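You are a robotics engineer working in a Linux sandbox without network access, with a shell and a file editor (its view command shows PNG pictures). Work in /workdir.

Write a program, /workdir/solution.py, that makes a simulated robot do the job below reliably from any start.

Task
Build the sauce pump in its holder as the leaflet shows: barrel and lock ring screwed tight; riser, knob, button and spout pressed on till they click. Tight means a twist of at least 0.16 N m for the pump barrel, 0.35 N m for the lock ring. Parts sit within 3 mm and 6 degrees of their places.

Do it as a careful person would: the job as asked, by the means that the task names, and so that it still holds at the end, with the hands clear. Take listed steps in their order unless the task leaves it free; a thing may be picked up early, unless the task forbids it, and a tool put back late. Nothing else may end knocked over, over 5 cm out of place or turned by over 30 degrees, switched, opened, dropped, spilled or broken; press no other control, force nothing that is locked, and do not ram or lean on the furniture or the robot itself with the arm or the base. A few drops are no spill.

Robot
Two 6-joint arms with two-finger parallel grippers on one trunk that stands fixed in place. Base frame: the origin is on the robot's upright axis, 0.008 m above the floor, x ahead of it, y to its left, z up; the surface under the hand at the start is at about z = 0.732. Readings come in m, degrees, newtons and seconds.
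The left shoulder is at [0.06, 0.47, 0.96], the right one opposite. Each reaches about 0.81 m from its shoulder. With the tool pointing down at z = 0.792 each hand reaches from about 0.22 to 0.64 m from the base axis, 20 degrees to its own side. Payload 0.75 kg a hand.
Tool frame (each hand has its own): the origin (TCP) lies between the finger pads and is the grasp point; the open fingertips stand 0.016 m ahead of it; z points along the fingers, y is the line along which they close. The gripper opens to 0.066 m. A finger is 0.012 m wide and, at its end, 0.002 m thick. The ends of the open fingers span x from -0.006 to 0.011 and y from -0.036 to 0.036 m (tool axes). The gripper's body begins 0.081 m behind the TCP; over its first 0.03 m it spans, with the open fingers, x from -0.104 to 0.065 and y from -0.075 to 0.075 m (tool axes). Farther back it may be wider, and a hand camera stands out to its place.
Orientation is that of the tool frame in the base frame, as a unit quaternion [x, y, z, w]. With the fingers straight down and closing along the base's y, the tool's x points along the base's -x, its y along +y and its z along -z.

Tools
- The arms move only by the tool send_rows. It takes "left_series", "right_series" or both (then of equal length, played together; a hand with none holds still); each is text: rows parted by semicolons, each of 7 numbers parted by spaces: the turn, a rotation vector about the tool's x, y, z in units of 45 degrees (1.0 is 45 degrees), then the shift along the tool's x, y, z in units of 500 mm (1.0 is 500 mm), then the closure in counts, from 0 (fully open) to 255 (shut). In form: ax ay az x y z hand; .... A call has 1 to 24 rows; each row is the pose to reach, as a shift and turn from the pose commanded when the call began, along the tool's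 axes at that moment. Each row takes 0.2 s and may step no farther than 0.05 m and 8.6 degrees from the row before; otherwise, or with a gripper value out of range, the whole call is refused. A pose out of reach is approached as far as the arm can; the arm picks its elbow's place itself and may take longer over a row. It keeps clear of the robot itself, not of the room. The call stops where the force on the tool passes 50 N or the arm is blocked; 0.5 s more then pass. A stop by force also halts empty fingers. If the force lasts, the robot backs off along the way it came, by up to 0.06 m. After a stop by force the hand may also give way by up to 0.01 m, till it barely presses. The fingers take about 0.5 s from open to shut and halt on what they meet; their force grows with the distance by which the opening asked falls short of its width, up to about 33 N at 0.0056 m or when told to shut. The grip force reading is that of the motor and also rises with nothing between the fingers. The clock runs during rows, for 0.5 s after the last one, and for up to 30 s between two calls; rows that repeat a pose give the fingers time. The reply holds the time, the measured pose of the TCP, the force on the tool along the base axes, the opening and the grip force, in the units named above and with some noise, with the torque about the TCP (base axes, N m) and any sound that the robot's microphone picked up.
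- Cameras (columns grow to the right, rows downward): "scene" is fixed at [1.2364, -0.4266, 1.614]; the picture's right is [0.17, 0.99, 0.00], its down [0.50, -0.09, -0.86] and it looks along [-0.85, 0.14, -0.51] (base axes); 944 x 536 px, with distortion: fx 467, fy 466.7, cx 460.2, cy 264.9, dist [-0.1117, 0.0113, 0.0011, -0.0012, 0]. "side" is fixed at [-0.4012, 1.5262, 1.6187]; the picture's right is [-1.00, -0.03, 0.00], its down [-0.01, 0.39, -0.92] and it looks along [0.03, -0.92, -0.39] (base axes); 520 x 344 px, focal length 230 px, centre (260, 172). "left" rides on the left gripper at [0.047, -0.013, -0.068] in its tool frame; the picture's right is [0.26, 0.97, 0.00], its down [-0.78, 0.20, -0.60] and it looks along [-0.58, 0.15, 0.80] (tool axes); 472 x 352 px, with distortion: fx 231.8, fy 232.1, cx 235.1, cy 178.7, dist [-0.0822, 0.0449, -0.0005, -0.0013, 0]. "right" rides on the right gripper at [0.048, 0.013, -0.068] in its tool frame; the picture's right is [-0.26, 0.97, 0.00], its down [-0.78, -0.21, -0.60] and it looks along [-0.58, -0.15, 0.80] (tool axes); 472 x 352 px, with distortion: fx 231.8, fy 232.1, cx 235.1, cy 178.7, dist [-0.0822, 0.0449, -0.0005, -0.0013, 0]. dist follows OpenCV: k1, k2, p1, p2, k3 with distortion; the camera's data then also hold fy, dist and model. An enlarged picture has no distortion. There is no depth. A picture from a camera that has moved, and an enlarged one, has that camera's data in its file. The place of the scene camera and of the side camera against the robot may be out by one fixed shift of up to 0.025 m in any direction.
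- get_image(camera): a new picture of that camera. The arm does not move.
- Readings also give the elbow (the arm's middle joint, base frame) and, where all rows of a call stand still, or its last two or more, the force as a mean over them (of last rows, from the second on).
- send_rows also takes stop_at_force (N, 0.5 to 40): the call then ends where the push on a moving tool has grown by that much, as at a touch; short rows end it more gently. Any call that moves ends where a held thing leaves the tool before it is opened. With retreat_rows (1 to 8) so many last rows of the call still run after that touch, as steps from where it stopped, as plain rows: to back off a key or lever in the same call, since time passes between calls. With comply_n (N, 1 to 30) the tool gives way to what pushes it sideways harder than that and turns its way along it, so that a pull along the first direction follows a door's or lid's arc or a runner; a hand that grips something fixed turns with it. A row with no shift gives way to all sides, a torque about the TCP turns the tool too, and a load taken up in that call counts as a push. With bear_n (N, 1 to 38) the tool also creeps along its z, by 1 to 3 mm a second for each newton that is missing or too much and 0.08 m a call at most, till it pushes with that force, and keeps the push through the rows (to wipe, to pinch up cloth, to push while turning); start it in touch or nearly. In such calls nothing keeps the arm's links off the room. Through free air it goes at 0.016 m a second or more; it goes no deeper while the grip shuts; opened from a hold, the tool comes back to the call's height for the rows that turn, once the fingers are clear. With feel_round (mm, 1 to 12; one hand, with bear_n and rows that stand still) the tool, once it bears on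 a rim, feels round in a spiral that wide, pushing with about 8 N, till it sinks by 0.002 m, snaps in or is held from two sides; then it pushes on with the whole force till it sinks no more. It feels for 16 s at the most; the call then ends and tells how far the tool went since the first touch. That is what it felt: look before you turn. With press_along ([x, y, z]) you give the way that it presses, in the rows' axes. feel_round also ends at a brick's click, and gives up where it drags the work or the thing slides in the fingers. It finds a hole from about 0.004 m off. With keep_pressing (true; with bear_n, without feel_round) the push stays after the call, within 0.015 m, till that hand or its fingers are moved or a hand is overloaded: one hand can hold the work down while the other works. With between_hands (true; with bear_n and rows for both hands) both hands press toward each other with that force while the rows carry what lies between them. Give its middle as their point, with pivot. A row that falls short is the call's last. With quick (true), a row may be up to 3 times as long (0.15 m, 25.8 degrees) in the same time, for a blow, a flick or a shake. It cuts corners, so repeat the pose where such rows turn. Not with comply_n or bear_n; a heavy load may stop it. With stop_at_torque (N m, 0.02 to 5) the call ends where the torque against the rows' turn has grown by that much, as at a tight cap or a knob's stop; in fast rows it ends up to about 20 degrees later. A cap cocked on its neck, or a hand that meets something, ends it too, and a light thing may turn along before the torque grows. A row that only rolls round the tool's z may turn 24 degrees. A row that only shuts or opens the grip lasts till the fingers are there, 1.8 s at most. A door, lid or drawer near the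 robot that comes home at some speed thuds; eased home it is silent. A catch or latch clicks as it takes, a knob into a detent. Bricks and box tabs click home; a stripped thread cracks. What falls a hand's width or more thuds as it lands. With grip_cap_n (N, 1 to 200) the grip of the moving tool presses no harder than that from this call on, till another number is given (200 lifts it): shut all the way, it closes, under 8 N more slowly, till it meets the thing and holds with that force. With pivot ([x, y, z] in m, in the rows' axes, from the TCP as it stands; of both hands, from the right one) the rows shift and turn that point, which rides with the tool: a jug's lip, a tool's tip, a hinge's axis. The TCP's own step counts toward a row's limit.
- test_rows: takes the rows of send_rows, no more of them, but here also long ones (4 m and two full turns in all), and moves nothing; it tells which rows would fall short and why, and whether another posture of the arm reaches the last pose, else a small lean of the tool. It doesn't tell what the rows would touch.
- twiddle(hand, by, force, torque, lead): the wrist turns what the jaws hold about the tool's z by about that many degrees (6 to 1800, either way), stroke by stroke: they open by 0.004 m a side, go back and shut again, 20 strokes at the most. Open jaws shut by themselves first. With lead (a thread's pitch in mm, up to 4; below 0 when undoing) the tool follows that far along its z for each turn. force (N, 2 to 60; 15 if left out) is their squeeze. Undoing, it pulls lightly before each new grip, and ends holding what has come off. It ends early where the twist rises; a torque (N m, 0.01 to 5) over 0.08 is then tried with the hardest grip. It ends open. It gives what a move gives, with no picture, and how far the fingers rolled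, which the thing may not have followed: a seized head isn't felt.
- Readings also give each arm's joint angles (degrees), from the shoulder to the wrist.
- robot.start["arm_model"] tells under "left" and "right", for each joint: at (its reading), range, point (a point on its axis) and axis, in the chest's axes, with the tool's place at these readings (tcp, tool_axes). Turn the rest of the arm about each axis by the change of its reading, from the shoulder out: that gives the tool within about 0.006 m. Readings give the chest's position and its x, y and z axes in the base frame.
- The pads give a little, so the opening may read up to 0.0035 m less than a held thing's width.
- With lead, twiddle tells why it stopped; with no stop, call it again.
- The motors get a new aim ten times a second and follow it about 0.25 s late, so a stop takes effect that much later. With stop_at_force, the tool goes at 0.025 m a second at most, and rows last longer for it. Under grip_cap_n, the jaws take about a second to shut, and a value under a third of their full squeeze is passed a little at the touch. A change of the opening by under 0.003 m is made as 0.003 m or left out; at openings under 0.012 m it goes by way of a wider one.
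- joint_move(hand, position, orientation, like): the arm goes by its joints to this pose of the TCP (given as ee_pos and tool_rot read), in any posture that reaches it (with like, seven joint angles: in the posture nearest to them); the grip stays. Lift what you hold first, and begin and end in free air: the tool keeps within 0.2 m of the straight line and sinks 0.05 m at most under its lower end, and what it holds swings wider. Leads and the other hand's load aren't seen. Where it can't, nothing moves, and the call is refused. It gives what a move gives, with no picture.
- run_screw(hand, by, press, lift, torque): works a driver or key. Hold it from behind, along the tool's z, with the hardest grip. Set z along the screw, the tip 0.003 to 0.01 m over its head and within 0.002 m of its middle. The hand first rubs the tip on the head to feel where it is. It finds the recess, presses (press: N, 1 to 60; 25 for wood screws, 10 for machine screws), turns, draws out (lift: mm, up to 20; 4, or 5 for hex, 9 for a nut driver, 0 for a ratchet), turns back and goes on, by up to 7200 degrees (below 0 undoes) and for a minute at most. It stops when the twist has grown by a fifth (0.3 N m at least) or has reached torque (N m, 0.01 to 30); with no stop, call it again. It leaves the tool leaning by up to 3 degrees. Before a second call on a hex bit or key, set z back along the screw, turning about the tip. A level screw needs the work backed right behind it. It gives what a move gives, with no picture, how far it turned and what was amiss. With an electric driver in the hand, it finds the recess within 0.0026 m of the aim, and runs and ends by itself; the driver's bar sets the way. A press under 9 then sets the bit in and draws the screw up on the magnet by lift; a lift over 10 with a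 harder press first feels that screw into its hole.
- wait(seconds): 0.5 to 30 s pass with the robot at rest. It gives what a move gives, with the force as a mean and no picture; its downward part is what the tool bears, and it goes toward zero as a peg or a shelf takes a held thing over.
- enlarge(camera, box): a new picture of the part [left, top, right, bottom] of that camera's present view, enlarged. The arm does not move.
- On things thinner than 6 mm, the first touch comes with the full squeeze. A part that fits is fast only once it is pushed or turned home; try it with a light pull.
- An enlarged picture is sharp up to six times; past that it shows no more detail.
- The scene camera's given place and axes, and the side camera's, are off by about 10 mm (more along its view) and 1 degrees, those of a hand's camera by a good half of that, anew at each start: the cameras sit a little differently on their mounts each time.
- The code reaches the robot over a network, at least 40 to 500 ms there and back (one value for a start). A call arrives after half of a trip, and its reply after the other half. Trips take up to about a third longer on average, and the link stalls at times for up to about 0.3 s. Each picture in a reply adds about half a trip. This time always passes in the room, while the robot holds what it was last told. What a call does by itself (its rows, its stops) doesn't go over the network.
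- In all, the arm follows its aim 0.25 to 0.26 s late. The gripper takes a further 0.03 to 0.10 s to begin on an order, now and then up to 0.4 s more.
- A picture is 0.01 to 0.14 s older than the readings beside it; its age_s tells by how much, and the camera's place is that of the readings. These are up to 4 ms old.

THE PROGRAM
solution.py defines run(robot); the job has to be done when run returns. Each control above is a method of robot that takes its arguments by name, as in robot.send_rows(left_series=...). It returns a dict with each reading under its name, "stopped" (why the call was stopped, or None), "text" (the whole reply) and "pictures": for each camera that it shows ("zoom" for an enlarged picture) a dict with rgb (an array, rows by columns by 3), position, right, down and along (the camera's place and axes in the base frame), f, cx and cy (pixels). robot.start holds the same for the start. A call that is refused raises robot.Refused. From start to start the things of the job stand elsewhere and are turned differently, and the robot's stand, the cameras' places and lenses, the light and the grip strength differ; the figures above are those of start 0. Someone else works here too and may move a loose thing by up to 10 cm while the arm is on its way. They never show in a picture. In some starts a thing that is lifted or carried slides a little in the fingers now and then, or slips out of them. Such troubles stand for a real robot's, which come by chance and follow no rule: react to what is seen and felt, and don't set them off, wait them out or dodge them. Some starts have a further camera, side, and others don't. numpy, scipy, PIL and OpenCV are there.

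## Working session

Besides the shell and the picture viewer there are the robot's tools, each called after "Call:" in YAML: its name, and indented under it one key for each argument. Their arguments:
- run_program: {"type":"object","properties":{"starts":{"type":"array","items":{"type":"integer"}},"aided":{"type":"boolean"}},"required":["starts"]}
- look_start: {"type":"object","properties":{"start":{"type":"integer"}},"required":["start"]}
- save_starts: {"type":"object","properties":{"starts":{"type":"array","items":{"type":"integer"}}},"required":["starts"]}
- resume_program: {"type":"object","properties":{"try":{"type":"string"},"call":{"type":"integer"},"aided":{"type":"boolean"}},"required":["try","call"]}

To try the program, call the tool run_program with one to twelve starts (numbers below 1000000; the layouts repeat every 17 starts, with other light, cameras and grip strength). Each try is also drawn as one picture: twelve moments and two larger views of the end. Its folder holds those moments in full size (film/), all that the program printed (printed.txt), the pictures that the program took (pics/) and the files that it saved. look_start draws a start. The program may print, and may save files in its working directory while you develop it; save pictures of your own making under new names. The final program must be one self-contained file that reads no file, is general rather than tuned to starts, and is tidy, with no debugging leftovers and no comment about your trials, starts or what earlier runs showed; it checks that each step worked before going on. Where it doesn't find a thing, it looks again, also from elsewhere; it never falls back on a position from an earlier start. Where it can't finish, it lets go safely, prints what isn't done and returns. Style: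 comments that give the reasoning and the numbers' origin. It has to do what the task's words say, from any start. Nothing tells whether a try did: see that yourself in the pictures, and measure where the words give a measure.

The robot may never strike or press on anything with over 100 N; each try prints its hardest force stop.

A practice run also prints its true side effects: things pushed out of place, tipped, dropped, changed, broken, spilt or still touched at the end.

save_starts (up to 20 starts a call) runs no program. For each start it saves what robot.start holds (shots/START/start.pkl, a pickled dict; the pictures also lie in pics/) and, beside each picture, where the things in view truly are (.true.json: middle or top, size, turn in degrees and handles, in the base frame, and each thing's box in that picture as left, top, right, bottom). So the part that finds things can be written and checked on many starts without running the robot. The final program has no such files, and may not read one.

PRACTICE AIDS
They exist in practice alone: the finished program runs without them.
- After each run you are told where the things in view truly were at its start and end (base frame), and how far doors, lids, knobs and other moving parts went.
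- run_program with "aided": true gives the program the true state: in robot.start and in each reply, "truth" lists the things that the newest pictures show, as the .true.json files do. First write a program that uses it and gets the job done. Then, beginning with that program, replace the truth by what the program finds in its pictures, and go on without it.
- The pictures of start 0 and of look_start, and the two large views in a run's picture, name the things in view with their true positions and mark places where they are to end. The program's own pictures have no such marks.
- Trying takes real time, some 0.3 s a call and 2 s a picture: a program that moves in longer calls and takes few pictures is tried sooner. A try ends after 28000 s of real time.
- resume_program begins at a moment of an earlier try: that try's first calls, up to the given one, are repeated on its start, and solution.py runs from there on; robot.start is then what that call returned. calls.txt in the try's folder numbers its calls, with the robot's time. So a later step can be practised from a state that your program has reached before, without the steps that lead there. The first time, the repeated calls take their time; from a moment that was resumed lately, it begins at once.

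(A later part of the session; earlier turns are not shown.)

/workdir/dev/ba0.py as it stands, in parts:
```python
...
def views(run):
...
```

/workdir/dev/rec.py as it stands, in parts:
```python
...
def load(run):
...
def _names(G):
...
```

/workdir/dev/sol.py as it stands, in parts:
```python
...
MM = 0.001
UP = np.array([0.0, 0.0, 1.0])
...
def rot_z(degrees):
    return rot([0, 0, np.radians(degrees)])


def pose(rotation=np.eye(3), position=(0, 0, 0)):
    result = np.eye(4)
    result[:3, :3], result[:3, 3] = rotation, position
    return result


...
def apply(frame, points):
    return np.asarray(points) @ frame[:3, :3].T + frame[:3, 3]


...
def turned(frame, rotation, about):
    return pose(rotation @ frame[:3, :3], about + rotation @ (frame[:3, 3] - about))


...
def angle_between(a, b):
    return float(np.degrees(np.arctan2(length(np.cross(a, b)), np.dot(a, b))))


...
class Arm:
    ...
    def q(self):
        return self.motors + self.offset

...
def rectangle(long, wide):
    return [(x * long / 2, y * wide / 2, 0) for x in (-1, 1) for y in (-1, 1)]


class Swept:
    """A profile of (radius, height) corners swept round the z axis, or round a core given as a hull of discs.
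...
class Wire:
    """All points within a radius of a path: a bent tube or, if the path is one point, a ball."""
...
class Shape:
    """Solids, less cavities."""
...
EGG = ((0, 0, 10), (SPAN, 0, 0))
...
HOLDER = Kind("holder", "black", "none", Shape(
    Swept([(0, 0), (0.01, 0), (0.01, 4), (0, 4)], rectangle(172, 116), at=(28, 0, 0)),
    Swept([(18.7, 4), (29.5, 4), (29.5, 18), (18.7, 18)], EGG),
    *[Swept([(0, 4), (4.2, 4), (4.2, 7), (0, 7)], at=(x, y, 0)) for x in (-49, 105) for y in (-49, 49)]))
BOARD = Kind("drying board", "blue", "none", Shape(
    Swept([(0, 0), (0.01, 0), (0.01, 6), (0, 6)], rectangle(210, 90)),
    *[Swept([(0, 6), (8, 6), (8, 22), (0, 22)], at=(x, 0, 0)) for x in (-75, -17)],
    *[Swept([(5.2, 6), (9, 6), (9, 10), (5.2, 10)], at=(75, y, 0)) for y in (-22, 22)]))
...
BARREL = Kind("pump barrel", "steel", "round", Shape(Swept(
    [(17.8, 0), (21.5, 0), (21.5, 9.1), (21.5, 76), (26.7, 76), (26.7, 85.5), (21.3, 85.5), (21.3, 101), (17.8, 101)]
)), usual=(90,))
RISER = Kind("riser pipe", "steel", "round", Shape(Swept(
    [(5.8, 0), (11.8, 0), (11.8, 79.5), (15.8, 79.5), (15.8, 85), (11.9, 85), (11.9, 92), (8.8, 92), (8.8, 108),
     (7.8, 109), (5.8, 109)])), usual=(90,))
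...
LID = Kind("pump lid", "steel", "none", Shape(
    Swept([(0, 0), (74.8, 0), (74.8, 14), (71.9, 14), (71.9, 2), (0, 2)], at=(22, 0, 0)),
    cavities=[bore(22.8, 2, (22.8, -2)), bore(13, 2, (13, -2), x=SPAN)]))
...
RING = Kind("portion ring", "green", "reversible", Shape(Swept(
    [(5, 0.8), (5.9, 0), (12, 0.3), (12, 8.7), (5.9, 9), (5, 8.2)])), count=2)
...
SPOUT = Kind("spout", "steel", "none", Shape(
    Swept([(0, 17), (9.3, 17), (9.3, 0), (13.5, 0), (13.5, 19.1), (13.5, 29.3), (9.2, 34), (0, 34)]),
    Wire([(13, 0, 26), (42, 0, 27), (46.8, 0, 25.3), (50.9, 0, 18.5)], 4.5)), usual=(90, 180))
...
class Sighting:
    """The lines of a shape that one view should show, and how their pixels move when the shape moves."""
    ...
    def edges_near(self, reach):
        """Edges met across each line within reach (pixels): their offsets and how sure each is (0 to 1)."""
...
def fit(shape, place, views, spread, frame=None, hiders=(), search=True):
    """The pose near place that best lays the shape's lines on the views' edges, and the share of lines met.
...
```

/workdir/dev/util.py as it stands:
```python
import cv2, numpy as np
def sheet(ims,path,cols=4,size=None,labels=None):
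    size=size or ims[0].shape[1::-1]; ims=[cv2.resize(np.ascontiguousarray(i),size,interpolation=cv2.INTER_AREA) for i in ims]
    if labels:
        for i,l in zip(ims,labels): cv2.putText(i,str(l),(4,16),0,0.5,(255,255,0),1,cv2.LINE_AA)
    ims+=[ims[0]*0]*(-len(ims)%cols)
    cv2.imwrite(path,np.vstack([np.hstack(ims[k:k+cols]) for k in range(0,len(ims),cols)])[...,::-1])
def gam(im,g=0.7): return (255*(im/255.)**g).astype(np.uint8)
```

Call:
run_program:
  starts: [18,21,22,25,26,27,29,31]
  aided: true

```text
start 18: the program ran to its end; ended at 302 s after 119 calls; force stops 0; side effects: none; picture: runs/014_start18/film.png
truly, at the start (base frame, m): valve block middle [0.366, 0.321, 0.763], turned -160.0 degrees; valve ball middle [0.619, -0.507, 0.754], turned -11.0 degrees; valve ball middle [0.473, -0.421, 0.754], turned -49.0 degrees; return spring middle [0.385, 0.104, 0.769], turned 63.0 degrees; piston middle [0.313, 0.121, 0.799], turned -115.0 degrees; rod guide middle [0.346, 0.023, 0.758], turned 40.0 degrees; pump lid middle [0.401, -0.259, 0.753], turned -97.0 degrees; portion ring middle [0.316, -0.367, 0.751], turned 12.0 degrees; portion ring middle [0.353, -0.038, 0.751], turned -12.0 degrees; pump barrel middle [0.52, 0.17, 0.771], turned 8.0 degrees; riser pipe middle [0.67, -0.302, 0.761], turned -95.0 degrees; lock ring middle [0.39, 0.218, 0.757], turned 177.0 degrees; pump knob middle [0.625, -0.451, 0.758], turned -88.0 degrees; colour button middle [0.276, -0.202, 0.754], turned -137.0 degrees; spout middle [0.548, 0.004, 0.764], turned 179.0 degrees; drying board middle [0.551, -0.291, 0.757], turned -92.0 degrees
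truly, at the end (base frame, m): valve block middle [0.366, 0.321, 0.763], turned -160.0 degrees; valve ball middle [0.473, -0.421, 0.754], turned -49.0 degrees; return spring middle [0.385, 0.104, 0.769], turned 63.0 degrees; piston middle [0.313, 0.121, 0.799], turned -115.0 degrees; rod guide middle [0.346, 0.023, 0.758], turned 40.0 degrees; pump lid middle [0.401, -0.259, 0.753], turned -97.0 degrees; portion ring middle [0.316, -0.367, 0.751], turned 12.0 degrees; portion ring middle [0.353, -0.038, 0.751], turned -12.0 degrees; pump barrel middle [0.52, 0.17, 0.771], turned 8.0 degrees; riser pipe middle [0.67, -0.302, 0.761], turned -95.0 degrees; lock ring middle [0.39, 0.218, 0.757], turned 177.0 degrees; pump knob middle [0.625, -0.451, 0.758], turned -88.0 degrees; colour button middle [0.276, -0.202, 0.754], turned -137.0 degrees; spout middle [0.548, 0.004, 0.764], turned 179.0 degrees; drying board middle [0.551, -0.291, 0.757], turned -92.0 degrees; ham rose middle [0.501, -0.666, 0.758], turned -83.0 degrees
valve ball no camera gets a view of the valve ball

start 21: the program did not end by itself; ended at 155 s after 77 calls; force stops 0; side effects: none; picture: runs/014_start21/film.png
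truly, at the start (base frame, m): valve block middle [0.329, -0.041, 0.75], turned 70.0 degrees; valve ball middle [0.454, -0.425, 0.741], turned -127.0 degrees; valve ball middle [0.3, -0.283, 0.741], turned 42.0 degrees; return spring middle [0.417, 0.382, 0.755], turned 138.0 degrees; piston middle [0.451, 0.147, 0.786], turned 158.0 degrees; rod guide middle [0.322, 0.085, 0.745], turned -134.0 degrees; pump lid middle [0.418, -0.209, 0.74], turned -93.0 degrees; portion ring middle [0.296, -0.212, 0.737], turned 44.0 degrees; portion ring middle [0.502, -0.382, 0.737], turned -108.0 degrees; pump barrel middle [0.596, -0.077, 0.758], turned -1.0 degrees; riser pipe middle [0.444, -0.053, 0.752], turned -143.0 degrees; lock ring middle [0.316, 0.223, 0.744], turned -34.0 degrees; pump knob middle [0.323, -0.397, 0.744], turned -94.0 degrees; colour button middle [0.682, -0.289, 0.74], turned 57.0 degrees; spout middle [0.611, 0.112, 0.743], turned -74.0 degrees; drying board middle [0.575, -0.255, 0.744], turned -87.0 degrees
truly, at the end (base frame, m): valve block middle [0.329, -0.041, 0.75], turned 70.0 degrees; valve ball middle [0.454, -0.425, 0.741], turned -127.0 degrees; valve ball middle [0.3, -0.283, 0.741], turned 42.0 degrees; return spring middle [0.417, 0.382, 0.755], turned 138.0 degrees; piston middle [0.451, 0.147, 0.786], turned 158.0 degrees; rod guide middle [0.322, 0.085, 0.745], turned -134.0 degrees; pump lid middle [0.418, -0.209, 0.74], turned -93.0 degrees; portion ring middle [0.296, -0.212, 0.737], turned 44.0 degrees; portion ring middle [0.502, -0.382, 0.737], turned -108.0 degrees; pump barrel middle [0.596, -0.077, 0.758], turned -1.0 degrees; riser pipe middle [0.444, -0.053, 0.752], turned -143.0 degrees; lock ring middle [0.316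, 0.223, 0.744], turned -34.0 degrees; pump knob middle [0.323, -0.397, 0.744], turned -94.0 degrees; colour button middle [0.682, -0.289, 0.74], turned 57.0 degrees; spout middle [0.611, 0.112, 0.743], turned -74.0 degrees; drying board middle [0.575, -0.255, 0.744], turned -87.0 degrees

start 22: the program ran to its end; ended at 324 s after 137 calls; force stops 0; side effects: none; picture: runs/014_start22/film.png
truly, at the start (base frame, m): valve block middle [0.586, 0.272, 0.759], turned -100.0 degrees; valve ball middle [0.524, 0.05, 0.755], turned 45.0 degrees; valve ball middle [0.558, -0.12, 0.758], turned 167.0 degrees; return spring middle [0.347, 0.145, 0.764], turned 123.0 degrees; piston middle [0.623, 0.168, 0.795], turned 170.0 degrees; rod guide middle [0.3, 0.222, 0.754], turned -91.0 degrees; pump lid middle [0.371, -0.107, 0.749], turned -71.0 degrees; portion ring middle [0.38, -0.284, 0.746], turned 13.0 degrees; portion ring middle [0.479, -0.255, 0.746], turned -152.0 degrees; pump barrel middle [0.307, 0.324, 0.767], turned 146.0 degrees; riser pipe middle [0.602, -0.046, 0.762], turned 34.0 degrees; lock ring middle [0.453, 0.463, 0.753], turned 114.0 degrees; pump knob middle [0.473, -0.408, 0.753], turned -5.0 degrees; colour button middle [0.599, -0.317, 0.749], turned -90.0 degrees; spout middle [0.56, 0.14, 0.757], turned 93.0 degrees; pump leaflet middle [0.798, 0.167, 0.874], turned -88.0 degrees
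truly, at the end (base frame, m): valve block middle [0.586, 0.272, 0.759], turned -100.0 degrees; valve ball middle [0.524, 0.05, 0.755], turned 45.0 degrees; valve ball middle [0.558, -0.12, 0.758], turned 167.0 degrees; return spring middle [0.347, 0.145, 0.764], turned 123.0 degrees; piston middle [0.623, 0.168, 0.795], turned 170.0 degrees; rod guide middle [0.3, 0.222, 0.754], turned -91.0 degrees; pump lid middle [0.371, -0.107, 0.749], turned -71.0 degrees; pump barrel middle [0.307, 0.324, 0.767], turned 146.0 degrees; riser pipe middle [0.602, -0.046, 0.762], turned 34.0 degrees; lock ring middle [0.453, 0.463, 0.753], turned 114.0 degrees; pump knob middle [0.473, -0.408, 0.753], turned -5.0 degrees; spout middle [0.56, 0.14, 0.757], turned 93.0 degrees; drying board middle [0.591, -0.162, 0.753], turned -94.0 degrees; pump leaflet middle [0.798, 0.167, 0.874], turned -88.0 degrees; ham rose middle [0.522, -0.574, 0.754], turned -81.0 degrees; ham rose middle [0.457, -0.575, 0.754], turned 108.0 degrees

start 25: the program ran to its end; ended at 318 s after 134 calls; force stops 0; side effects: none; picture: runs/014_start25/film.png
truly, at the start (base frame, m): valve block middle [0.308, 0.053, 0.75], turned 79.0 degrees; valve ball middle [0.373, -0.373, 0.747], turned -60.0 degrees; valve ball middle [0.519, -0.123, 0.746], turned -116.0 degrees; return spring middle [0.547, 0.17, 0.755], turned -98.0 degrees; piston middle [0.507, 0.092, 0.786], turned 20.0 degrees; rod guide middle [0.409, 0.174, 0.745], turned -103.0 degrees; pump lid middle [0.368, -0.253, 0.74], turned 88.0 degrees; portion ring middle [0.373, -0.373, 0.737], turned -77.0 degrees; pump barrel middle [0.411, 0.091, 0.758], turned -168.0 degrees; riser pipe middle [0.713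, -0.286, 0.748], turned -154.0 degrees; lock ring middle [0.627, 0.016, 0.744], turned 146.0 degrees; pump knob middle [0.647, -0.101, 0.744], turned 60.0 degrees; colour button middle [0.478, -0.472, 0.74], turned -101.0 degrees; spout middle [0.515, -0.324, 0.743], turned -60.0 degrees; drying board middle [0.594, -0.309, 0.744], turned -88.0 degrees
truly, at the end (base frame, m): valve block middle [0.308, 0.053, 0.75], turned 79.0 degrees; valve ball middle [0.519, -0.123, 0.746], turned -116.0 degrees; return spring middle [0.547, 0.17, 0.755], turned -98.0 degrees; piston middle [0.507, 0.092, 0.786], turned 20.0 degrees; rod guide middle [0.409, 0.174, 0.745], turned -103.0 degrees; pump lid middle [0.368, -0.253, 0.74], turned 88.0 degrees; pump barrel middle [0.411, 0.091, 0.758], turned -168.0 degrees; riser pipe middle [0.713, -0.286, 0.748], turned -154.0 degrees; lock ring middle [0.627, 0.016, 0.744], turned 146.0 degrees; pump knob middle [0.647, -0.101, 0.744], turned 60.0 degrees; spout middle [0.515, -0.324, 0.743], turned -60.0 degrees; drying board middle [0.594, -0.309, 0.744], turned -88.0 degrees; pump leaflet middle [0.838, 0.047, 0.865], turned -91.0 degrees

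start 26: the program ran to its end; ended at 349 s after 126 calls; force stops 0; side effects: none; picture: runs/014_start26/film.png
truly, at the start (base frame, m): valve block middle [0.328, -0.08, 0.748], turned -172.0 degrees; valve ball middle [0.577, -0.362, 0.747], turned 154.0 degrees; return spring middle [0.357, 0.1, 0.754], turned -36.0 degrees; piston middle [0.288, 0.053, 0.784], turned -24.0 degrees; rod guide middle [0.297, 0.182, 0.743], turned 175.0 degrees; pump lid middle [0.353, -0.29, 0.738], turned -145.0 degrees; portion ring middle [0.533, -0.207, 0.736], turned -99.0 degrees; pump barrel middle [0.475, 0.288, 0.756], turned -96.0 degrees; riser pipe middle [0.463, -0.079, 0.754], turned 168.0 degrees; lock ring middle [0.555, 0.155, 0.742], turned 112.0 degrees; pump knob middle [0.634, -0.393, 0.743], turned -158.0 degrees; colour button middle [0.669, -0.296, 0.739], turned 88.0 degrees; spout middle [0.425, -0.482, 0.741], turned -136.0 degrees; drying board middle [0.543, -0.388, 0.742], turned -87.0 degrees; pump leaflet middle [0.764, 0.014, 0.864], turned -96.0 degrees
truly, at the end (base frame, m): valve block middle [0.328, -0.08, 0.748], turned -172.0 degrees; valve ball middle [0.577, -0.362, 0.747], turned 154.0 degrees; valve ball middle [0.574, -0.154, 0.739], turned 12.0 degrees; return spring middle [0.357, 0.1, 0.754], turned -36.0 degrees; piston middle [0.288, 0.053, 0.784], turned -24.0 degrees; rod guide middle [0.297, 0.182, 0.743], turned 175.0 degrees; pump lid middle [0.353, -0.29, 0.738], turned -145.0 degrees; portion ring middle [0.533, -0.207, 0.736], turned -99.0 degrees; pump barrel middle [0.475, 0.288, 0.756], turned -96.0 degrees; riser pipe middle [0.463, -0.079, 0.754], turned 168.0 degrees; lock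 ring middle [0.555, 0.155, 0.742], turned 112.0 degrees; pump knob middle [0.634, -0.393, 0.743], turned -158.0 degrees; colour button middle [0.669, -0.296, 0.739], turned 88.0 degrees; spout middle [0.425, -0.482, 0.741], turned -136.0 degrees; drying board middle [0.543, -0.388, 0.742], turned -87.0 degrees; ham rose middle [0.505, -0.72, 0.743], turned -80.0 degrees
valve ball no camera gets a view of the valve ball

start 27: the program ran to its end; ended at 296 s after 124 calls; force stops 0; side effects: none; picture: runs/014_start27/film.png
truly, at the start (base frame, m): valve block middle [0.307, -0.087, 0.752], turned 78.0 degrees; valve ball middle [0.362, -0.47, 0.743], turned -161.0 degrees; valve ball middle [0.585, -0.464, 0.751], turned 149.0 degrees; return spring middle [0.379, 0.043, 0.757], turned -23.0 degrees; piston middle [0.451, 0.066, 0.788], turned -131.0 degrees; rod guide middle [0.263, 0.087, 0.747], turned -172.0 degrees; pump lid middle [0.381, -0.355, 0.742], turned 79.0 degrees; portion ring middle [0.329, -0.59, 0.739], turned -146.0 degrees; portion ring middle [0.559, -0.638, 0.739], turned -152.0 degrees; pump barrel middle [0.372, 0.227, 0.76], turned -160.0 degrees; riser pipe middle [0.431, -0.08, 0.751], turned -17.0 degrees; lock ring middle [0.579, -0.022, 0.746], turned -62.0 degrees; pump knob middle [0.77, -0.475, 0.746], turned 119.0 degrees; colour button middle [0.358, -0.517, 0.742], turned 115.0 degrees; spout middle [0.573, -0.185, 0.745], turned 126.0 degrees; drying board middle [0.552, -0.472, 0.746], turned -91.0 degrees
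truly, at the end (base frame, m): valve block middle [0.307, -0.087, 0.752], turned 78.0 degrees; return spring middle [0.379, 0.043, 0.757], turned -23.0 degrees; piston middle [0.451, 0.066, 0.788], turned -131.0 degrees; rod guide middle [0.263, 0.087, 0.747], turned -172.0 degrees; pump lid middle [0.381, -0.355, 0.742], turned 79.0 degrees; pump barrel middle [0.372, 0.227, 0.76], turned -160.0 degrees; riser pipe middle [0.431, -0.08, 0.751], turned -17.0 degrees; lock ring middle [0.579, -0.022, 0.746], turned -62.0 degrees; pump knob middle [0.77, -0.475, 0.746], turned 119.0 degrees; spout middle [0.573, -0.185, 0.745], turned 126.0 degrees

start 29: the program ran to its end; ended at 310 s after 131 calls; force stops 0; side effects: none; picture: runs/014_start29/film.png
truly, at the start (base frame, m): valve block middle [0.353, 0.161, 0.758], turned 91.0 degrees; valve ball middle [0.326, -0.406, 0.749], turned 46.0 degrees; valve ball middle [0.716, -0.363, 0.749], turned -154.0 degrees; return spring middle [0.726, 0.283, 0.763], turned 34.0 degrees; piston middle [0.498, 0.206, 0.794], turned -104.0 degrees; rod guide middle [0.62, 0.101, 0.753], turned -77.0 degrees; pump lid middle [0.404, -0.206, 0.748], turned -93.0 degrees; portion ring middle [0.267, -0.233, 0.745], turned -4.0 degrees; portion ring middle [0.449, -0.461, 0.745], turned -132.0 degrees; pump barrel middle [0.453, 0.102, 0.766], turned -162.0 degrees; riser pipe middle [0.647, -0.068, 0.755], turned -53.0 degrees; lock ring middle [0.344, -0.069, 0.752], turned -98.0 degrees; pump knob middle [0.349, -0.35, 0.752], turned -29.0 degrees; colour button middle [0.544, -0.143, 0.748], turned 54.0 degrees; spout middle [0.265, -0.489, 0.75], turned -159.0 degrees; drying board middle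 [0.549, -0.291, 0.752], turned -95.0 degrees
truly, at the end (base frame, m): valve block middle [0.353, 0.161, 0.758], turned 91.0 degrees; valve ball middle [0.716, -0.363, 0.749], turned -154.0 degrees; return spring middle [0.726, 0.283, 0.763], turned 34.0 degrees; piston middle [0.498, 0.206, 0.794], turned -104.0 degrees; rod guide middle [0.62, 0.101, 0.753], turned -77.0 degrees; pump lid middle [0.404, -0.206, 0.748], turned -93.0 degrees; portion ring middle [0.267, -0.233, 0.745], turned -4.0 degrees; portion ring middle [0.449, -0.461, 0.745], turned -132.0 degrees; pump barrel middle [0.453, 0.102, 0.766], turned -162.0 degrees; riser pipe middle [0.647, -0.068, 0.755], turned -53.0 degrees; lock ring middle [0.344, -0.069, 0.752], turned -98.0 degrees; pump knob middle [0.349, -0.35, 0.752], turned -29.0 degrees; colour button middle [0.544, -0.143, 0.748], turned 54.0 degrees; spout middle [0.265, -0.489, 0.75], turned -159.0 degrees; drying board middle [0.549, -0.291, 0.752], turned -95.0 degrees; ham dish middle [0.415, -0.66, 0.748], turned -95.0 degrees

start 31: the program ran to its end; ended at 351 s after 143 calls; force stops 0; side effects: none; picture: runs/014_start31/film.png
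truly, at the start (base frame, m): valve block middle [0.399, 0.376, 0.759], turned -12.0 degrees; valve ball middle [0.586, -0.34, 0.75], turned -35.0 degrees; valve ball middle [0.54, -0.053, 0.758], turned 4.0 degrees; return spring middle [0.547, 0.256, 0.764], turned 8.0 degrees; piston middle [0.446, 0.253, 0.795], turned -152.0 degrees; rod guide middle [0.608, 0.144, 0.754], turned 41.0 degrees; pump lid middle [0.384, -0.12, 0.749], turned 103.0 degrees; portion ring middle [0.357, -0.342, 0.746], turned -86.0 degrees; portion ring middle [0.398, -0.252, 0.746], turned -156.0 degrees; pump barrel middle [0.349, 0.125, 0.767], turned 12.0 degrees; riser pipe middle [0.596, -0.056, 0.762], turned -120.0 degrees; lock ring middle [0.425, 0.482, 0.753], turned 146.0 degrees; pump knob middle [0.324, -0.29, 0.753], turned -83.0 degrees; colour button middle [0.414, -0.299, 0.75], turned -72.0 degrees; spout middle [0.451, 0.043, 0.762], turned 15.0 degrees; drying board middle [0.566, -0.152, 0.753], turned -91.0 degrees
truly, at the end (base frame, m): valve block middle [0.399, 0.376, 0.759], turned -12.0 degrees; valve ball middle [0.54, -0.053, 0.758], turned 4.0 degrees; return spring middle [0.547, 0.256, 0.764], turned 8.0 degrees; piston middle [0.446, 0.253, 0.795], turned -152.0 degrees; rod guide middle [0.608, 0.144, 0.754], turned 41.0 degrees; pump lid middle [0.384, -0.12, 0.749], turned 103.0 degrees; pump barrel middle [0.349, 0.125, 0.767], turned 12.0 degrees; riser pipe middle [0.596, -0.056, 0.762], turned -120.0 degrees; lock ring middle [0.425, 0.482, 0.753], turned 146.0 degrees; pump knob middle [0.324, -0.29, 0.753], turned -83.0 degrees; spout middle [0.451, 0.043, 0.762], turned 15.0 degrees; drying board middle [0.566, -0.152, 0.753],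 turned -91.0 degrees; pump leaflet middle [0.798, 0.095, 0.875], turned -90.0 degrees; ham rose middle [0.528, -0.534, 0.754], turned -80.0 degrees; ham rose middle [0.463, -0.535, 0.754], turned 109.0 degrees; ham dish middle [0.463, -0.538, 0.749], turned -89.0 degrees
```

```bash
cd /workdir; tail -5 runs/014_start21/printed.txt; cat >> dev/off.py <<'EOF'
def state(run,name='state.pkl'):
    import sol
    class U(pickle.Unpickler):
        def persistent_load(s,k): return {**rec._names(vars(sol)),'robot':None}[k]
    return U(open(f'{run}/{name}','rb')).load()
def overlay(v,things,hiders=(),scale=1,g=0.7,cols=((0,255,255),(255,0,255),(255,255,0))):
    im=cv2.resize(gam(v.rgb,g),None,fx=scale,fy=scale,interpolation=cv2.INTER_CUBIC)
    for (sh,P),c in zip(things,cols*9):
        for p in Sighting(v,sh,P,[np.eye(4)],hiders).pixels: cv2.circle(im,tuple(np.round(((p+0.5)*scale-0.5)*8).astype(int)),8,c,-1,cv2.LINE_AA,3)
    return im
EOF
cat > tmp/e1.py <<'EOF'
import sys; sys.path.insert(0,'/workdir/dev')
from off import *
ims=[]
for s in (18,22,31):
    S=state(f'/workdir/runs/014_start{s}')
    for th,ok in S['sites']:
        if th.kind in(HOLDER,BOARD):
            P,sh=fit(th.shape,th.place,th.views,(4,4,2,1,1,3)); print(s,th.kind.name,round(sh,2),(P[2,3]-S['b'].table)*1e3)
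            if s!=18 or 1: ims+=[overlay(th.views[1],[(th.shape,P)],scale=1.4)]
sheet(ims,'tmp/a.png',2)
EOF
python3 tmp/e1.py
```

```text
18 holder 0.39 1.1050663146238149
18 drying board 0.52 -0.6240836209887579
22 holder 0.42 2.0597258132341034
22 drying board 0.51 0.8781277826274136
31 holder 0.4 1.7383967218073115
31 drying board 0.48 -0.5698539956682236
```

View /workdir/tmp/a.png

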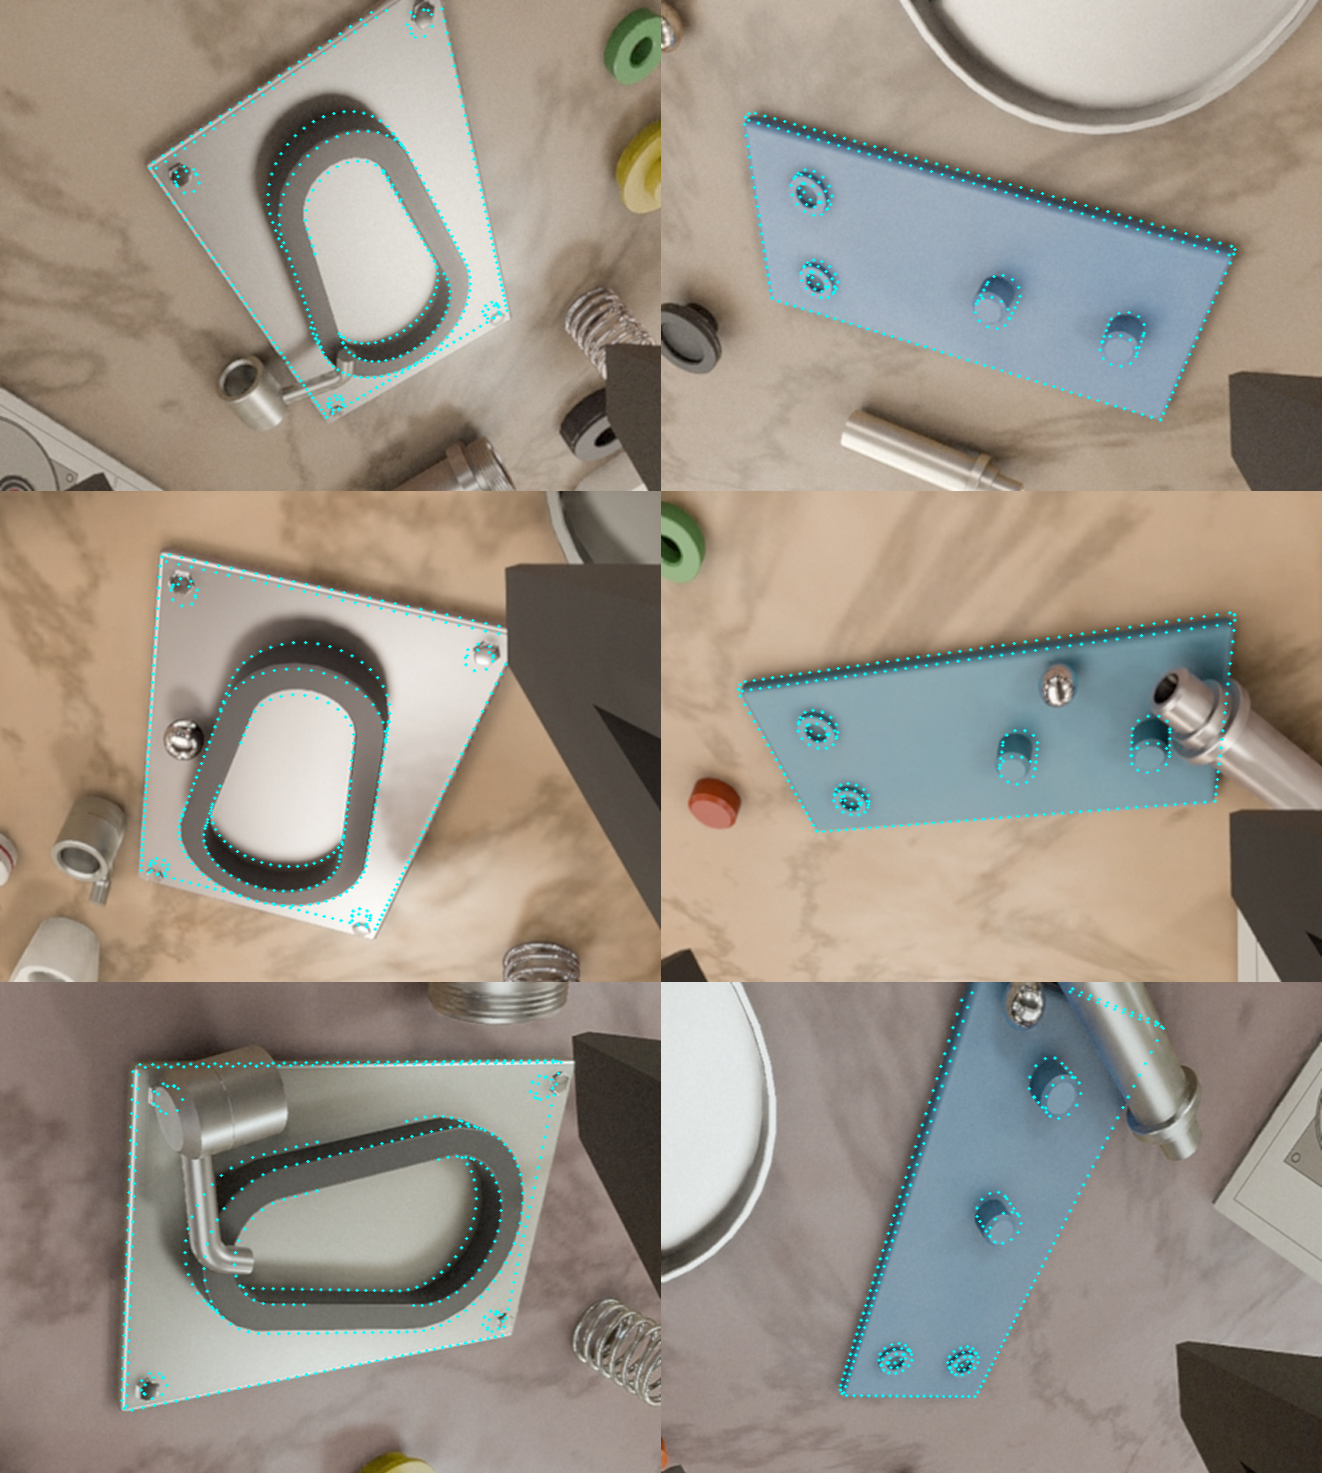

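```bash
cd /workdir && ls -la runs/014_start21 | head -20; tail -3 runs/014_start21/calls.txt; cat /sys/fs/cgroup/memory.events 2>/dev/null; cat /sys/fs/cgroup/memory.max /sys/fs/cgroup/memory.peak 2>/dev/null; free -m; cat dev/dims.py
```

```text
total 11640
drwxr-xr-x  4 agent agent     4096 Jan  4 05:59 .
drwxr-xr-x 37 agent agent     4096 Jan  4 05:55 ..
-rw-r--r--  1 agent agent     1541 Jan  1  1970 calls.txt
drwxr-xr-x  2 agent agent     4096 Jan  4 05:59 film
-rw-r--r--  1 agent agent  1575469 Jan  1  1970 film.png
-rw-r--r--  1 agent agent 10252459 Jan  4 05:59 log.pkl
drwxr-xr-x  2 agent agent     4096 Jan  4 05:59 pics
-rw-r--r--  1 agent agent        0 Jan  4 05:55 printed.txt
-rw-r--r--  1 agent agent    64982 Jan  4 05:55 solution.py
75 149.9 s enlarge
76 155.1 s send_rows
77 155.2 s enlarge
               total        used        free      shared  buff/cache   available
Mem:            3984         356        3288          13         562        3628
Swap:              0           0           0
import sys,time; sys.path.insert(0,'/workdir/dev')
from mv9 import *
def conv(x,y,z=0): return np.array([x+0.0039-0.009*y,y+0.0075*(x-0.03),TABLE+z])
def up(x,y,yaw=0): return pose(rot_z(yaw+.5),conv(x,y))
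def lie(x,y,z,yaw,tilt,h,roll=0):
    R=rot_z(yaw)@rot_y(tilt)@rot_z(roll); return pose(R,conv(x,y,z)-R[:,2]*h*MM)
def met(sh,Qs,vs,tol):
    t=[]
    for v,Q in zip(vs,Qs):
        s=Sighting(v,sh,Q,[np.eye(4)],()); sg=max(tol*MM/s.pixel,.9); o,su=s.edges_near(3*sg); t.append((su*np.exp(-.5*(o/sg)**2)).max(1).mean())
    return np.mean(t)
def tune(name,make,p,P,vs,spread,fixed='',rounds=((3,.6),(1.2,.3),(.5,.2))):
    p=dict(p); Q=P
    for rng,tol in rounds:
        sh=make(**p); Q,sc=fit(sh,Q,vs,spread)
        Qs=[fit(sh,Q,[v],(.5,.5,.1,.01,.01,.01),frame=pose(v.place[:3,:3],apply(Q,sh.middle)),search=False)[0] for v in vs]
        for k in p:
            if k in fixed.split(): continue
            xs=p[k]+np.linspace(-rng,rng,11); s=[met(make(**{**p,k:x}),Qs,vs,tol)-0.001*((x-p[k])/rng)**2 for x in xs]
            p[k]=round(float(xs[np.argmax(s)]),2)
    sh=make(**p); Q,sc=fit(sh,Q,vs,spread)
    Qs=[fit(sh,Q,[v],(.5,.5,.1,.01,.01,.01),frame=pose(v.place[:3,:3],apply(Q,sh.middle)),search=False) for v in vs]
    print(name,' '.join(f'{k}={x:.1f}' for k,x in p.items()),'|',round(sc,2),[round(q[1],2) for q in Qs],'z',round((Q[2,3]-TABLE)*1e3,1),'tilt',round(angle_between(Q[:3,2],UP),1),flush=True)
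    return [overlay(v,[(sh,q[0])]) for v,q in zip(vs,Qs)]
```

```bash
cd /workdir && cat > dev/tune.py <<'EOF'
import sys; sys.path.insert(0,'/workdir/dev')
from off import *
def met(sh,items,tol):
    t=[]
    for v,Q in items:
        s=Sighting(v,sh,Q,[np.eye(4)],())
        if len(s.points)<8: continue
        sg=max(tol*MM/s.pixel,.9); o,su=s.edges_near(3*sg); t.append((su*np.exp(-.5*(o/sg)**2)).max(1).mean())
    return np.mean(t)
def tune(name,make,p,cases,spread,fixed='',rounds=((2.5,.5),(1.2,.3),(.5,.2))):
    """cases: list of (views,pose)"""
    p=dict(p); cases=list(cases)
    for rng,tol in rounds:
        sh=make(**p); cases=[(vs,fit(sh,Q,vs,spread)[0]) for vs,Q in cases]
        items=[(v,fit(sh,Q,[v],(.7,.7,.1,.01,.01,.01),frame=pose(v.place[:3,:3],apply(Q,sh.middle)),search=False)[0]) for vs,Q in cases for v in vs]
        for k in p:
            if k in fixed.split(): continue
            xs=p[k]+np.linspace(-rng,rng,9); s=[met(make(**{**p,k:x}),items,tol)-0.0005*((x-p[k])/rng)**2 for x in xs]
            p[k]=round(float(xs[np.argmax(s)]),2)
    sh=make(**p); R=[fit(sh,Q,vs,spread) for vs,Q in cases]
    print(name,' '.join(f'{k}={x:.1f}' for k,x in p.items()),'|',[round(r[1],2) for r in R],flush=True)
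    return sh,[r[0] for r in R]
EOF
cat > tmp/e2.py <<'EOF'
import sys; sys.path.insert(0,'/workdir/dev')
from tune import *
SS=[state(f'/workdir/runs/014_start{s}') for s in (18,22,25,27,29,31)]
K=HOLDER if sys.argv[1]=='h' else BOARD
cases=[(th.views,th.place) for S in SS for th,ok in S['sites'] if th.kind is K]
if K is HOLDER:
    mk=lambda L,W,cx,t,ri,ro,h,sx,sy,sr,sh:Shape(Swept([(0,0),(.01,0),(.01,t),(0,t)],rectangle(L,W),at=(cx,0,0)),Swept([(ri,t),(ro,t),(ro,h),(ri,h)],EGG),*[Swept([(0,t),(sr,t),(sr,t+sh),(0,t+sh)],at=(cx+x,y,0)) for x in(-sx,sx) for y in(-sy,sy)])
    sh,Q=tune('holder',mk,dict(L=174,W=118,cx=28,t=4,ri=18.7,ro=29.5,h=19,sx=79,sy=51,sr=4.2,sh=3),cases,(2,2,1,.5,.5,1))
else:
    mk=lambda t,r,h,a,b,cx,cy,ci,co,ch:Shape(Swept([(0,0),(.01,0),(.01,t),(0,t)],rectangle(210,90)),*[Swept([(0,t),(r,t),(r,h),(0,h)],at=(x,0,0)) for x in(a,b)],*[Swept([(ci,t),(co,t),(co,ch),(ci,ch)],at=(cx,y,0)) for y in(-cy,cy)])
    sh,Q=tune('board',mk,dict(t=6,r=7,h=22,a=-75,b=-17,cx=75,cy=22,ci=5.2,co=9,ch=9),cases,(2,2,1,.5,.5,1))
print([round((q[2,3]-S['b'].table)*1e3,1) for q,S in zip(Q,SS)],[round(angle_between(q[:3,2],UP),2) for q in Q])
EOF
export OMP_NUM_THREADS=1; python3 tmp/e2.py h & python3 tmp/e2.py b; wait
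cat > tmp/e3.py <<'EOF'
import sys; sys.path.insert(0,'/workdir/dev')
from off import *
for s in map(int,sys.argv[1:]):
    S=state(f'/workdir/runs/014_start{s}'); out=f'{s}:'; t0=time.time(); ims=[]; lab=[]
    for th,ok in S['sites']:
        k=th.kind
        if k.colour!='steel' or not th.views: continue
        hid=[(t.shape,t.place) for t in S['b'].things if t.kind in(HOLDER,BOARD,LID,RING) and t is not th]
        V=[th.place]
        if k in(BARREL,RISER): V+=[turned(th.place,rot_z(180),th.middle)]
        R=[fit(k.shape,P,th.views,(5,5,3,3,3,6),hiders=hid) for P in V]; P,sh=max(R,key=lambda r:r[1])
        P,sh2=fit(k.shape,P,th.views,(2,2,2,2,2,2),hiders=hid)
        out+=f" {k.name.split()[-1][:3]}{'*' if ok else ''}{'T' if hasattr(th,'told') else ''} {sh*100:.0f}>{sh2*100:.0f}"
        if ok and k in(RISER,SPOUT,BARREL): ims+=[overlay(v,[(k.shape,P)],hid) for v in th.views[1:]]; lab+=[f'{s} {sh2:.2f}']
    print(out,f'{time.time()-t0:.0f}s',flush=True); pickle.dump((ims,lab),open(f'tmp/ov{s}.pkl','wb'))
EOF
python3 tmp/e3.py 18 22 25 26 > tmp/o1 & python3 tmp/e3.py 27 29 31 > tmp/o2; wait; cat tmp/o1 tmp/o2
python3 - <<'EOF'
import sys; sys.path.insert(0,'/workdir/dev')
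from off import *
I,L=[],[]
for s in (18,22,25,26,27,29,31): a,b=pickle.load(open(f'/workdir/tmp/ov{s}.pkl','rb')); I+=a; L+=b
sheet(I,'/workdir/tmp/a.png',5,(330,246),L)
EOF
```

```text
board t=5.5 r=7.7 h=18.6 a=-75.4 b=-14.8 cx=75.3 cy=22.2 ci=5.2 co=8.6 ch=10.9 | [0.62, 0.59, 0.58, 0.56, 0.66, 0.56]
[np.float64(-0.2), np.float64(0.9), np.float64(-1.1), np.float64(0.5), np.float64(-0.1), np.float64(0.1)] [0.18, 0.46, 0.69, 1.32, 0.2, 0.91]
18: lid* 58>58 bar* 43>43 pip* 40>40 pip 19>19 spo 30>27 spo* 29>28 spr* 46>43 bal* 68>53 bal* 70>70 3s
22: lid* 58>59 bar* 42>42 pip* 48>49 pip 17>19 spo* 42>45 spo 40>41 spr* 43>40 bal 24>24 bal 23>24 bal 19>20 bal*T 72>72 bal*T 77>76 3s
25: lid* 56>56 bar* 43>44 pip* 49>49 pip 25>26 spo* 32>32 spo 27>27 spr* 39>38 bal 12>12 bal 13>15 bal 14>13 bal*T 53>54 bal*T 69>72 3s
26: lid* 53>53 bar* 44>44 pip 15>15 pip 19>18 pip*T 14>14 spo* 29>26 spo 13>15 spr* 36>37 bal* 65>65 bal 18>17 bal*T 57>57 3s
27: lid* 58>58 bar* 40>39 pip* 43>43 pip 17>17 spo* 34>34 spo 29>30 spr* 42>43 bal* 60>58 bal* 74>74 bal 19>18 3s
29: lid* 61>60 bar* 47>41 pip* 50>51 pip 22>22 spo* 36>39 spo 14>14 spr* 40>41 bal 21>19 bal 11>13 bal 13>11 bal*T 55>54 bal*T 44>45 3s
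31: lid* 59>59 bar* 41>42 pip* 48>49 pip 15>16 spo 27>27 spo 16>16 spo*T 11>12 spr* 38>38 bal* 58>55 bal 14>16 bal 16>16 bal*T 71>72 3sTraceback (most recent call last):
  File "/workdir/tmp/e2.py", line 8, in <module>
    sh,Q=tune('holder',mk,dict(L=174,W=118,cx=28,t=4,ri=18.7,ro=29.5,h=19,sx=79,sy=51,sr=4.2,sh=3),cases,(2,2,1,.5,.5,1))
         ~~~~^^^^^^^^^^^^^^^^^^^^^^^^^^^^^^^^^^^^^^^^^^^^^^^^^^^^^^^^^^^^^^^^^^^^^^^^^^^^^^^^^^^^^^^^^^^^^^^^^^^^^^^^^^^^
  File "/workdir/dev/tune.py", line 18, in tune
    xs=p[k]+np.linspace(-rng,rng,9); s=[met(make(**{**p,k:x}),items,tol)-0.0005*((x-p[k])/rng)**2 for x in xs]
                                        ~~~^^^^^^^^^^^^^^^^^^^^^^^^^^^^^
  File "/workdir/dev/tune.py", line 6, in met
    s=Sighting(v,sh,Q,[np.eye(4)],())
  File "/workdir/dev/sol.py", line 761, in __init__
    points, tangents = shape.lines(eye, max(shape.radius / 25, 2.5 * self.pixel))
                       ~~~~~~~~~~~^^^^^^^^^^^^^^^^^^^^^^^^^^^^^^^^^^^^^^^^^^^^^^^
  File "/workdir/dev/sol.py", line 587, in lines
    found = [piece.lines(eye, step) for piece in (*self.solids, *self.cavities)]
             ~~~~~~~~~~~^^^^^^^^^^^
  File "/workdir/dev/sol.py", line 516, in lines
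    points, tangents = (np.vstack(column) for column in zip(*found))
    ^^^^^^^^^^^^^^^^
ValueError: not enough values to unpack (expected 2, got 0)
```

View /workdir/tmp/a.png

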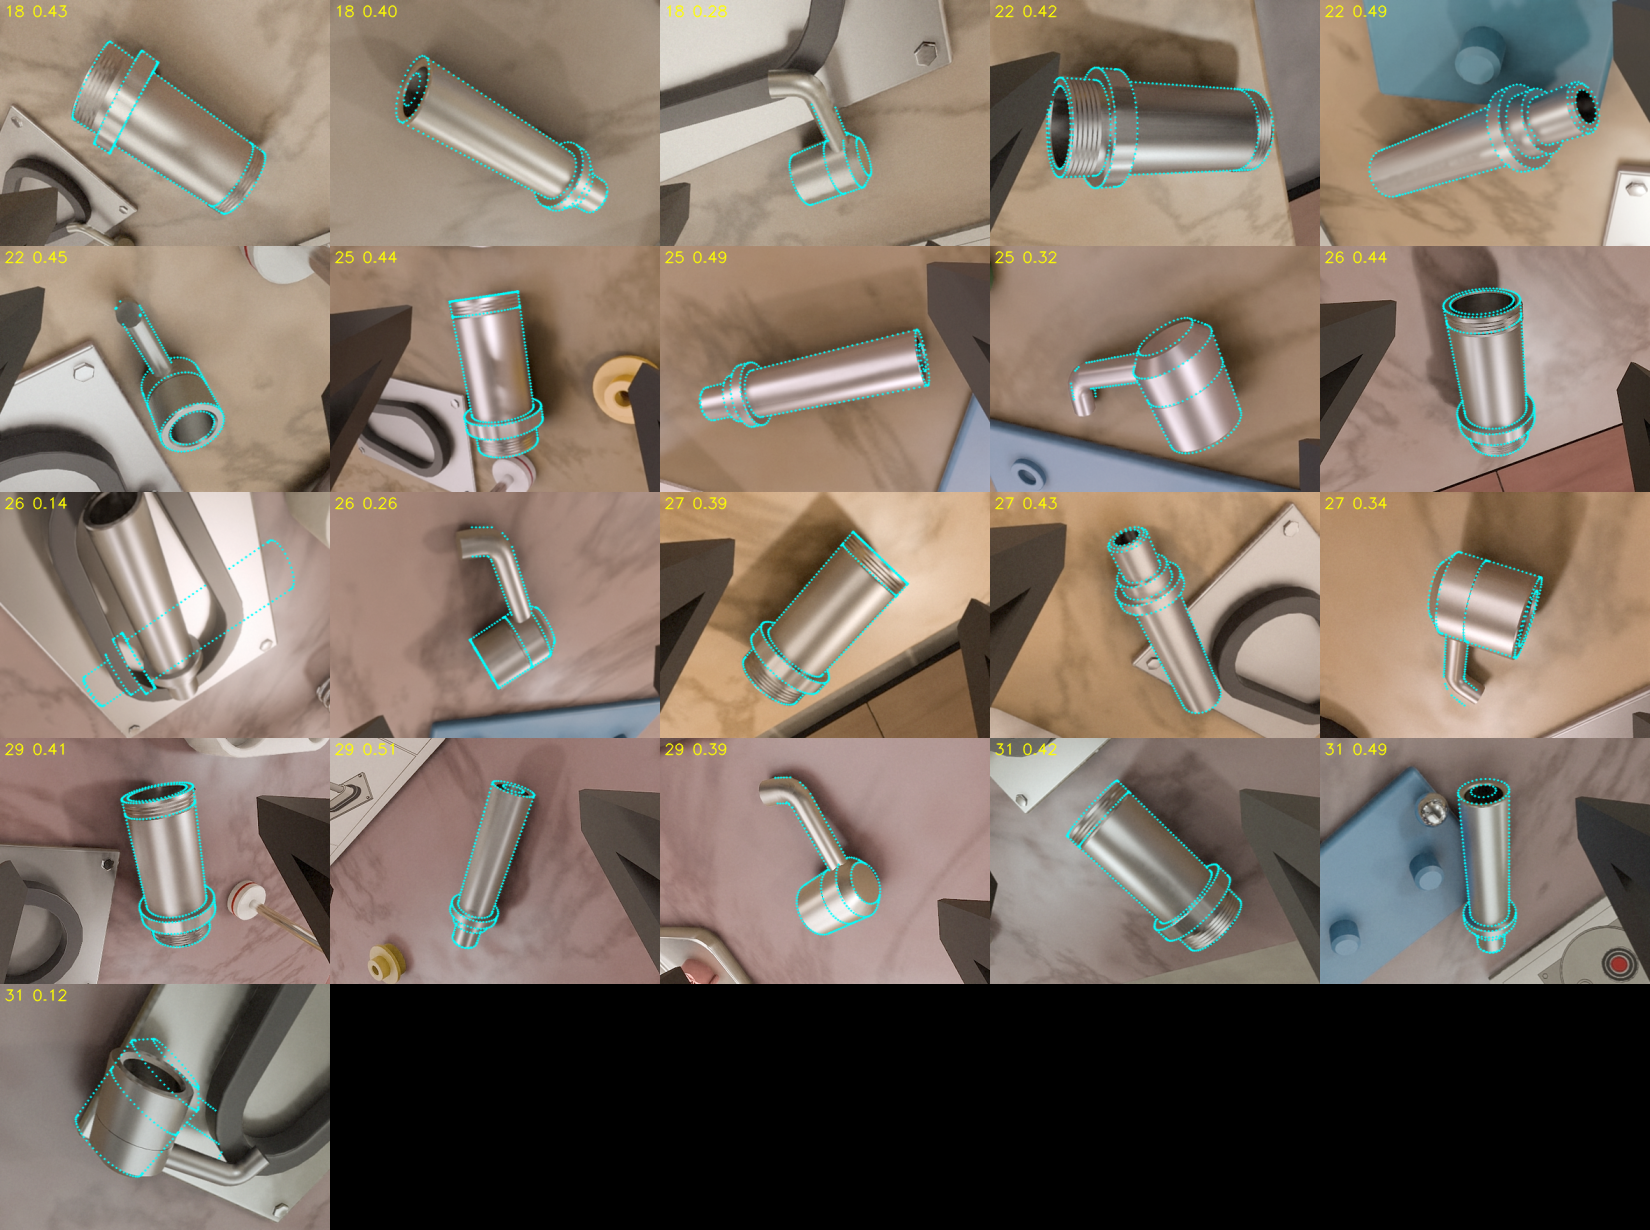

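```bash
cd /workdir && sed -i 's/sr=4.2,sh=3),cases,(2,2,1,.5,.5,1))/sr=4.2,sh=3),cases,(2,2,1,.5,.5,1),rounds=((1.5,.5),(1,.3),(.5,.2)))/; s/L=174,W=118/L=176,W=120/' tmp/e2.py && cat > tmp/e4.py <<'EOF'
import sys; sys.path.insert(0,'/workdir/dev')
from tune import *
SS=[state(f'/workdir/runs/014_start{s}') for s in (18,22,25,26,27,29,31)]
def cases(K,flip=False,spread=(5,5,3,3,3,6)):
    out=[]
    for S in SS:
        for th,ok in S['sites']:
            if th.kind is K and ok and not hasattr(th,'told'):
                V=[th.place]+[turned(th.place,rot_z(180),th.middle)]*flip
                out.append((th.views,max([fit(K.shape,P,th.views,spread) for P in V],key=lambda r:r[1])[0]))
    return out
if sys.argv[1]=='s':
    mk=lambda ri,ro,m,h1,rt,h,r,z0,x1,z1,x2,z2,x3,z3:Shape(Swept([(0,17),(ri,17),(ri,0),(ro,0),(ro,m),(ro,h1),(rt,h),(0,h)]),Wire([(13,0,z0),(x1,0,z1),(x2,0,z2),(x3,0,z3)],r))
    C=cases(SPOUT,spread=(5,5,3,8,8,6))
    sh,Q=tune('spout',mk,dict(ri=9.3,ro=13.5,m=19.1,h1=29.3,rt=9.2,h=34,r=4.5,z0=26,x1=42,z1=26,x2=47,z2=24,x3=50.5,z3=16),C,(1,1,1,5,5,3),fixed='ro',rounds=((2.5,.6),(1.5,.4),(1,.3),(.5,.2)))
    print([np.round(q[2,:3],2) for q in Q])
    sheet([overlay(v,[(sh,q)]) for (vs,_),q in zip(C,Q) for v in vs][:8],'tmp/a.png',4,(400,300))
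else:
    mk=lambda rb,r,c0,rc,c1,rn,n,rs,rt,h,ri:Shape(Swept([(rb,0),(r,0),(r,c0),(rc,c0),(rc,c1),(rn,c1),(rn,n),(rs,n),(rs,h-1),(rt,h),(ri,h),(ri,n-8),(rb,n-10)]))
    sh,Q=tune('riser',mk,dict(rb=8.8,r=11.8,c0=79.5,rc=15.8,c1=85,rn=11.9,n=92,rs=8.8,rt=7.8,h=109,ri=5.8),cases(RISER,True),(1,1,1,2,2,2),rounds=((1,.3),(.5,.2)))
EOF
export OMP_NUM_THREADS=1; (python3 tmp/e2.py h; python3 tmp/e4.py r) & python3 tmp/e4.py s; wait
```

```text
spout ri=9.3 ro=13.5 m=18.4 h1=28.9 rt=9.2 h=33.0 r=4.5 z0=25.9 x1=41.9 z1=26.0 x2=47.7 z2=23.8 x3=50.8 z3=16.0 | [0.36, 0.48, 0.42, 0.3, 0.39, 0.45]
[array([-0.25,  0.97,  0.  ]), array([-0.02,  0.01, -1.  ]), array([-0.27,  0.96,  0.01]), array([-0.14,  0.99, -0.02]), array([-0.01,  1.  , -0.  ]), array([-0.27,  0.96,  0.03])]
holder L=176.8 W=118.4 cx=27.6 t=5.6 ri=18.9 ro=29.2 h=18.2 sx=81.8 sy=51.2 sr=2.7 sh=2.0 | [0.58, 0.62, 0.61, 0.61, 0.65, 0.53]
[np.float64(-0.8), np.float64(-0.1), np.float64(-0.7), np.float64(-0.1), np.float64(-1.1), np.float64(-1.1)] [0.5, 0.68, 0.81, 0.88, 1.17, 0.92]
riser rb=8.7 r=11.9 c0=79.1 rc=15.8 c1=85.0 rn=11.8 n=92.0 rs=9.1 rt=7.3 h=109.0 ri=5.9 | [0.42, 0.52, 0.52, 0.46, 0.55, 0.49]
```

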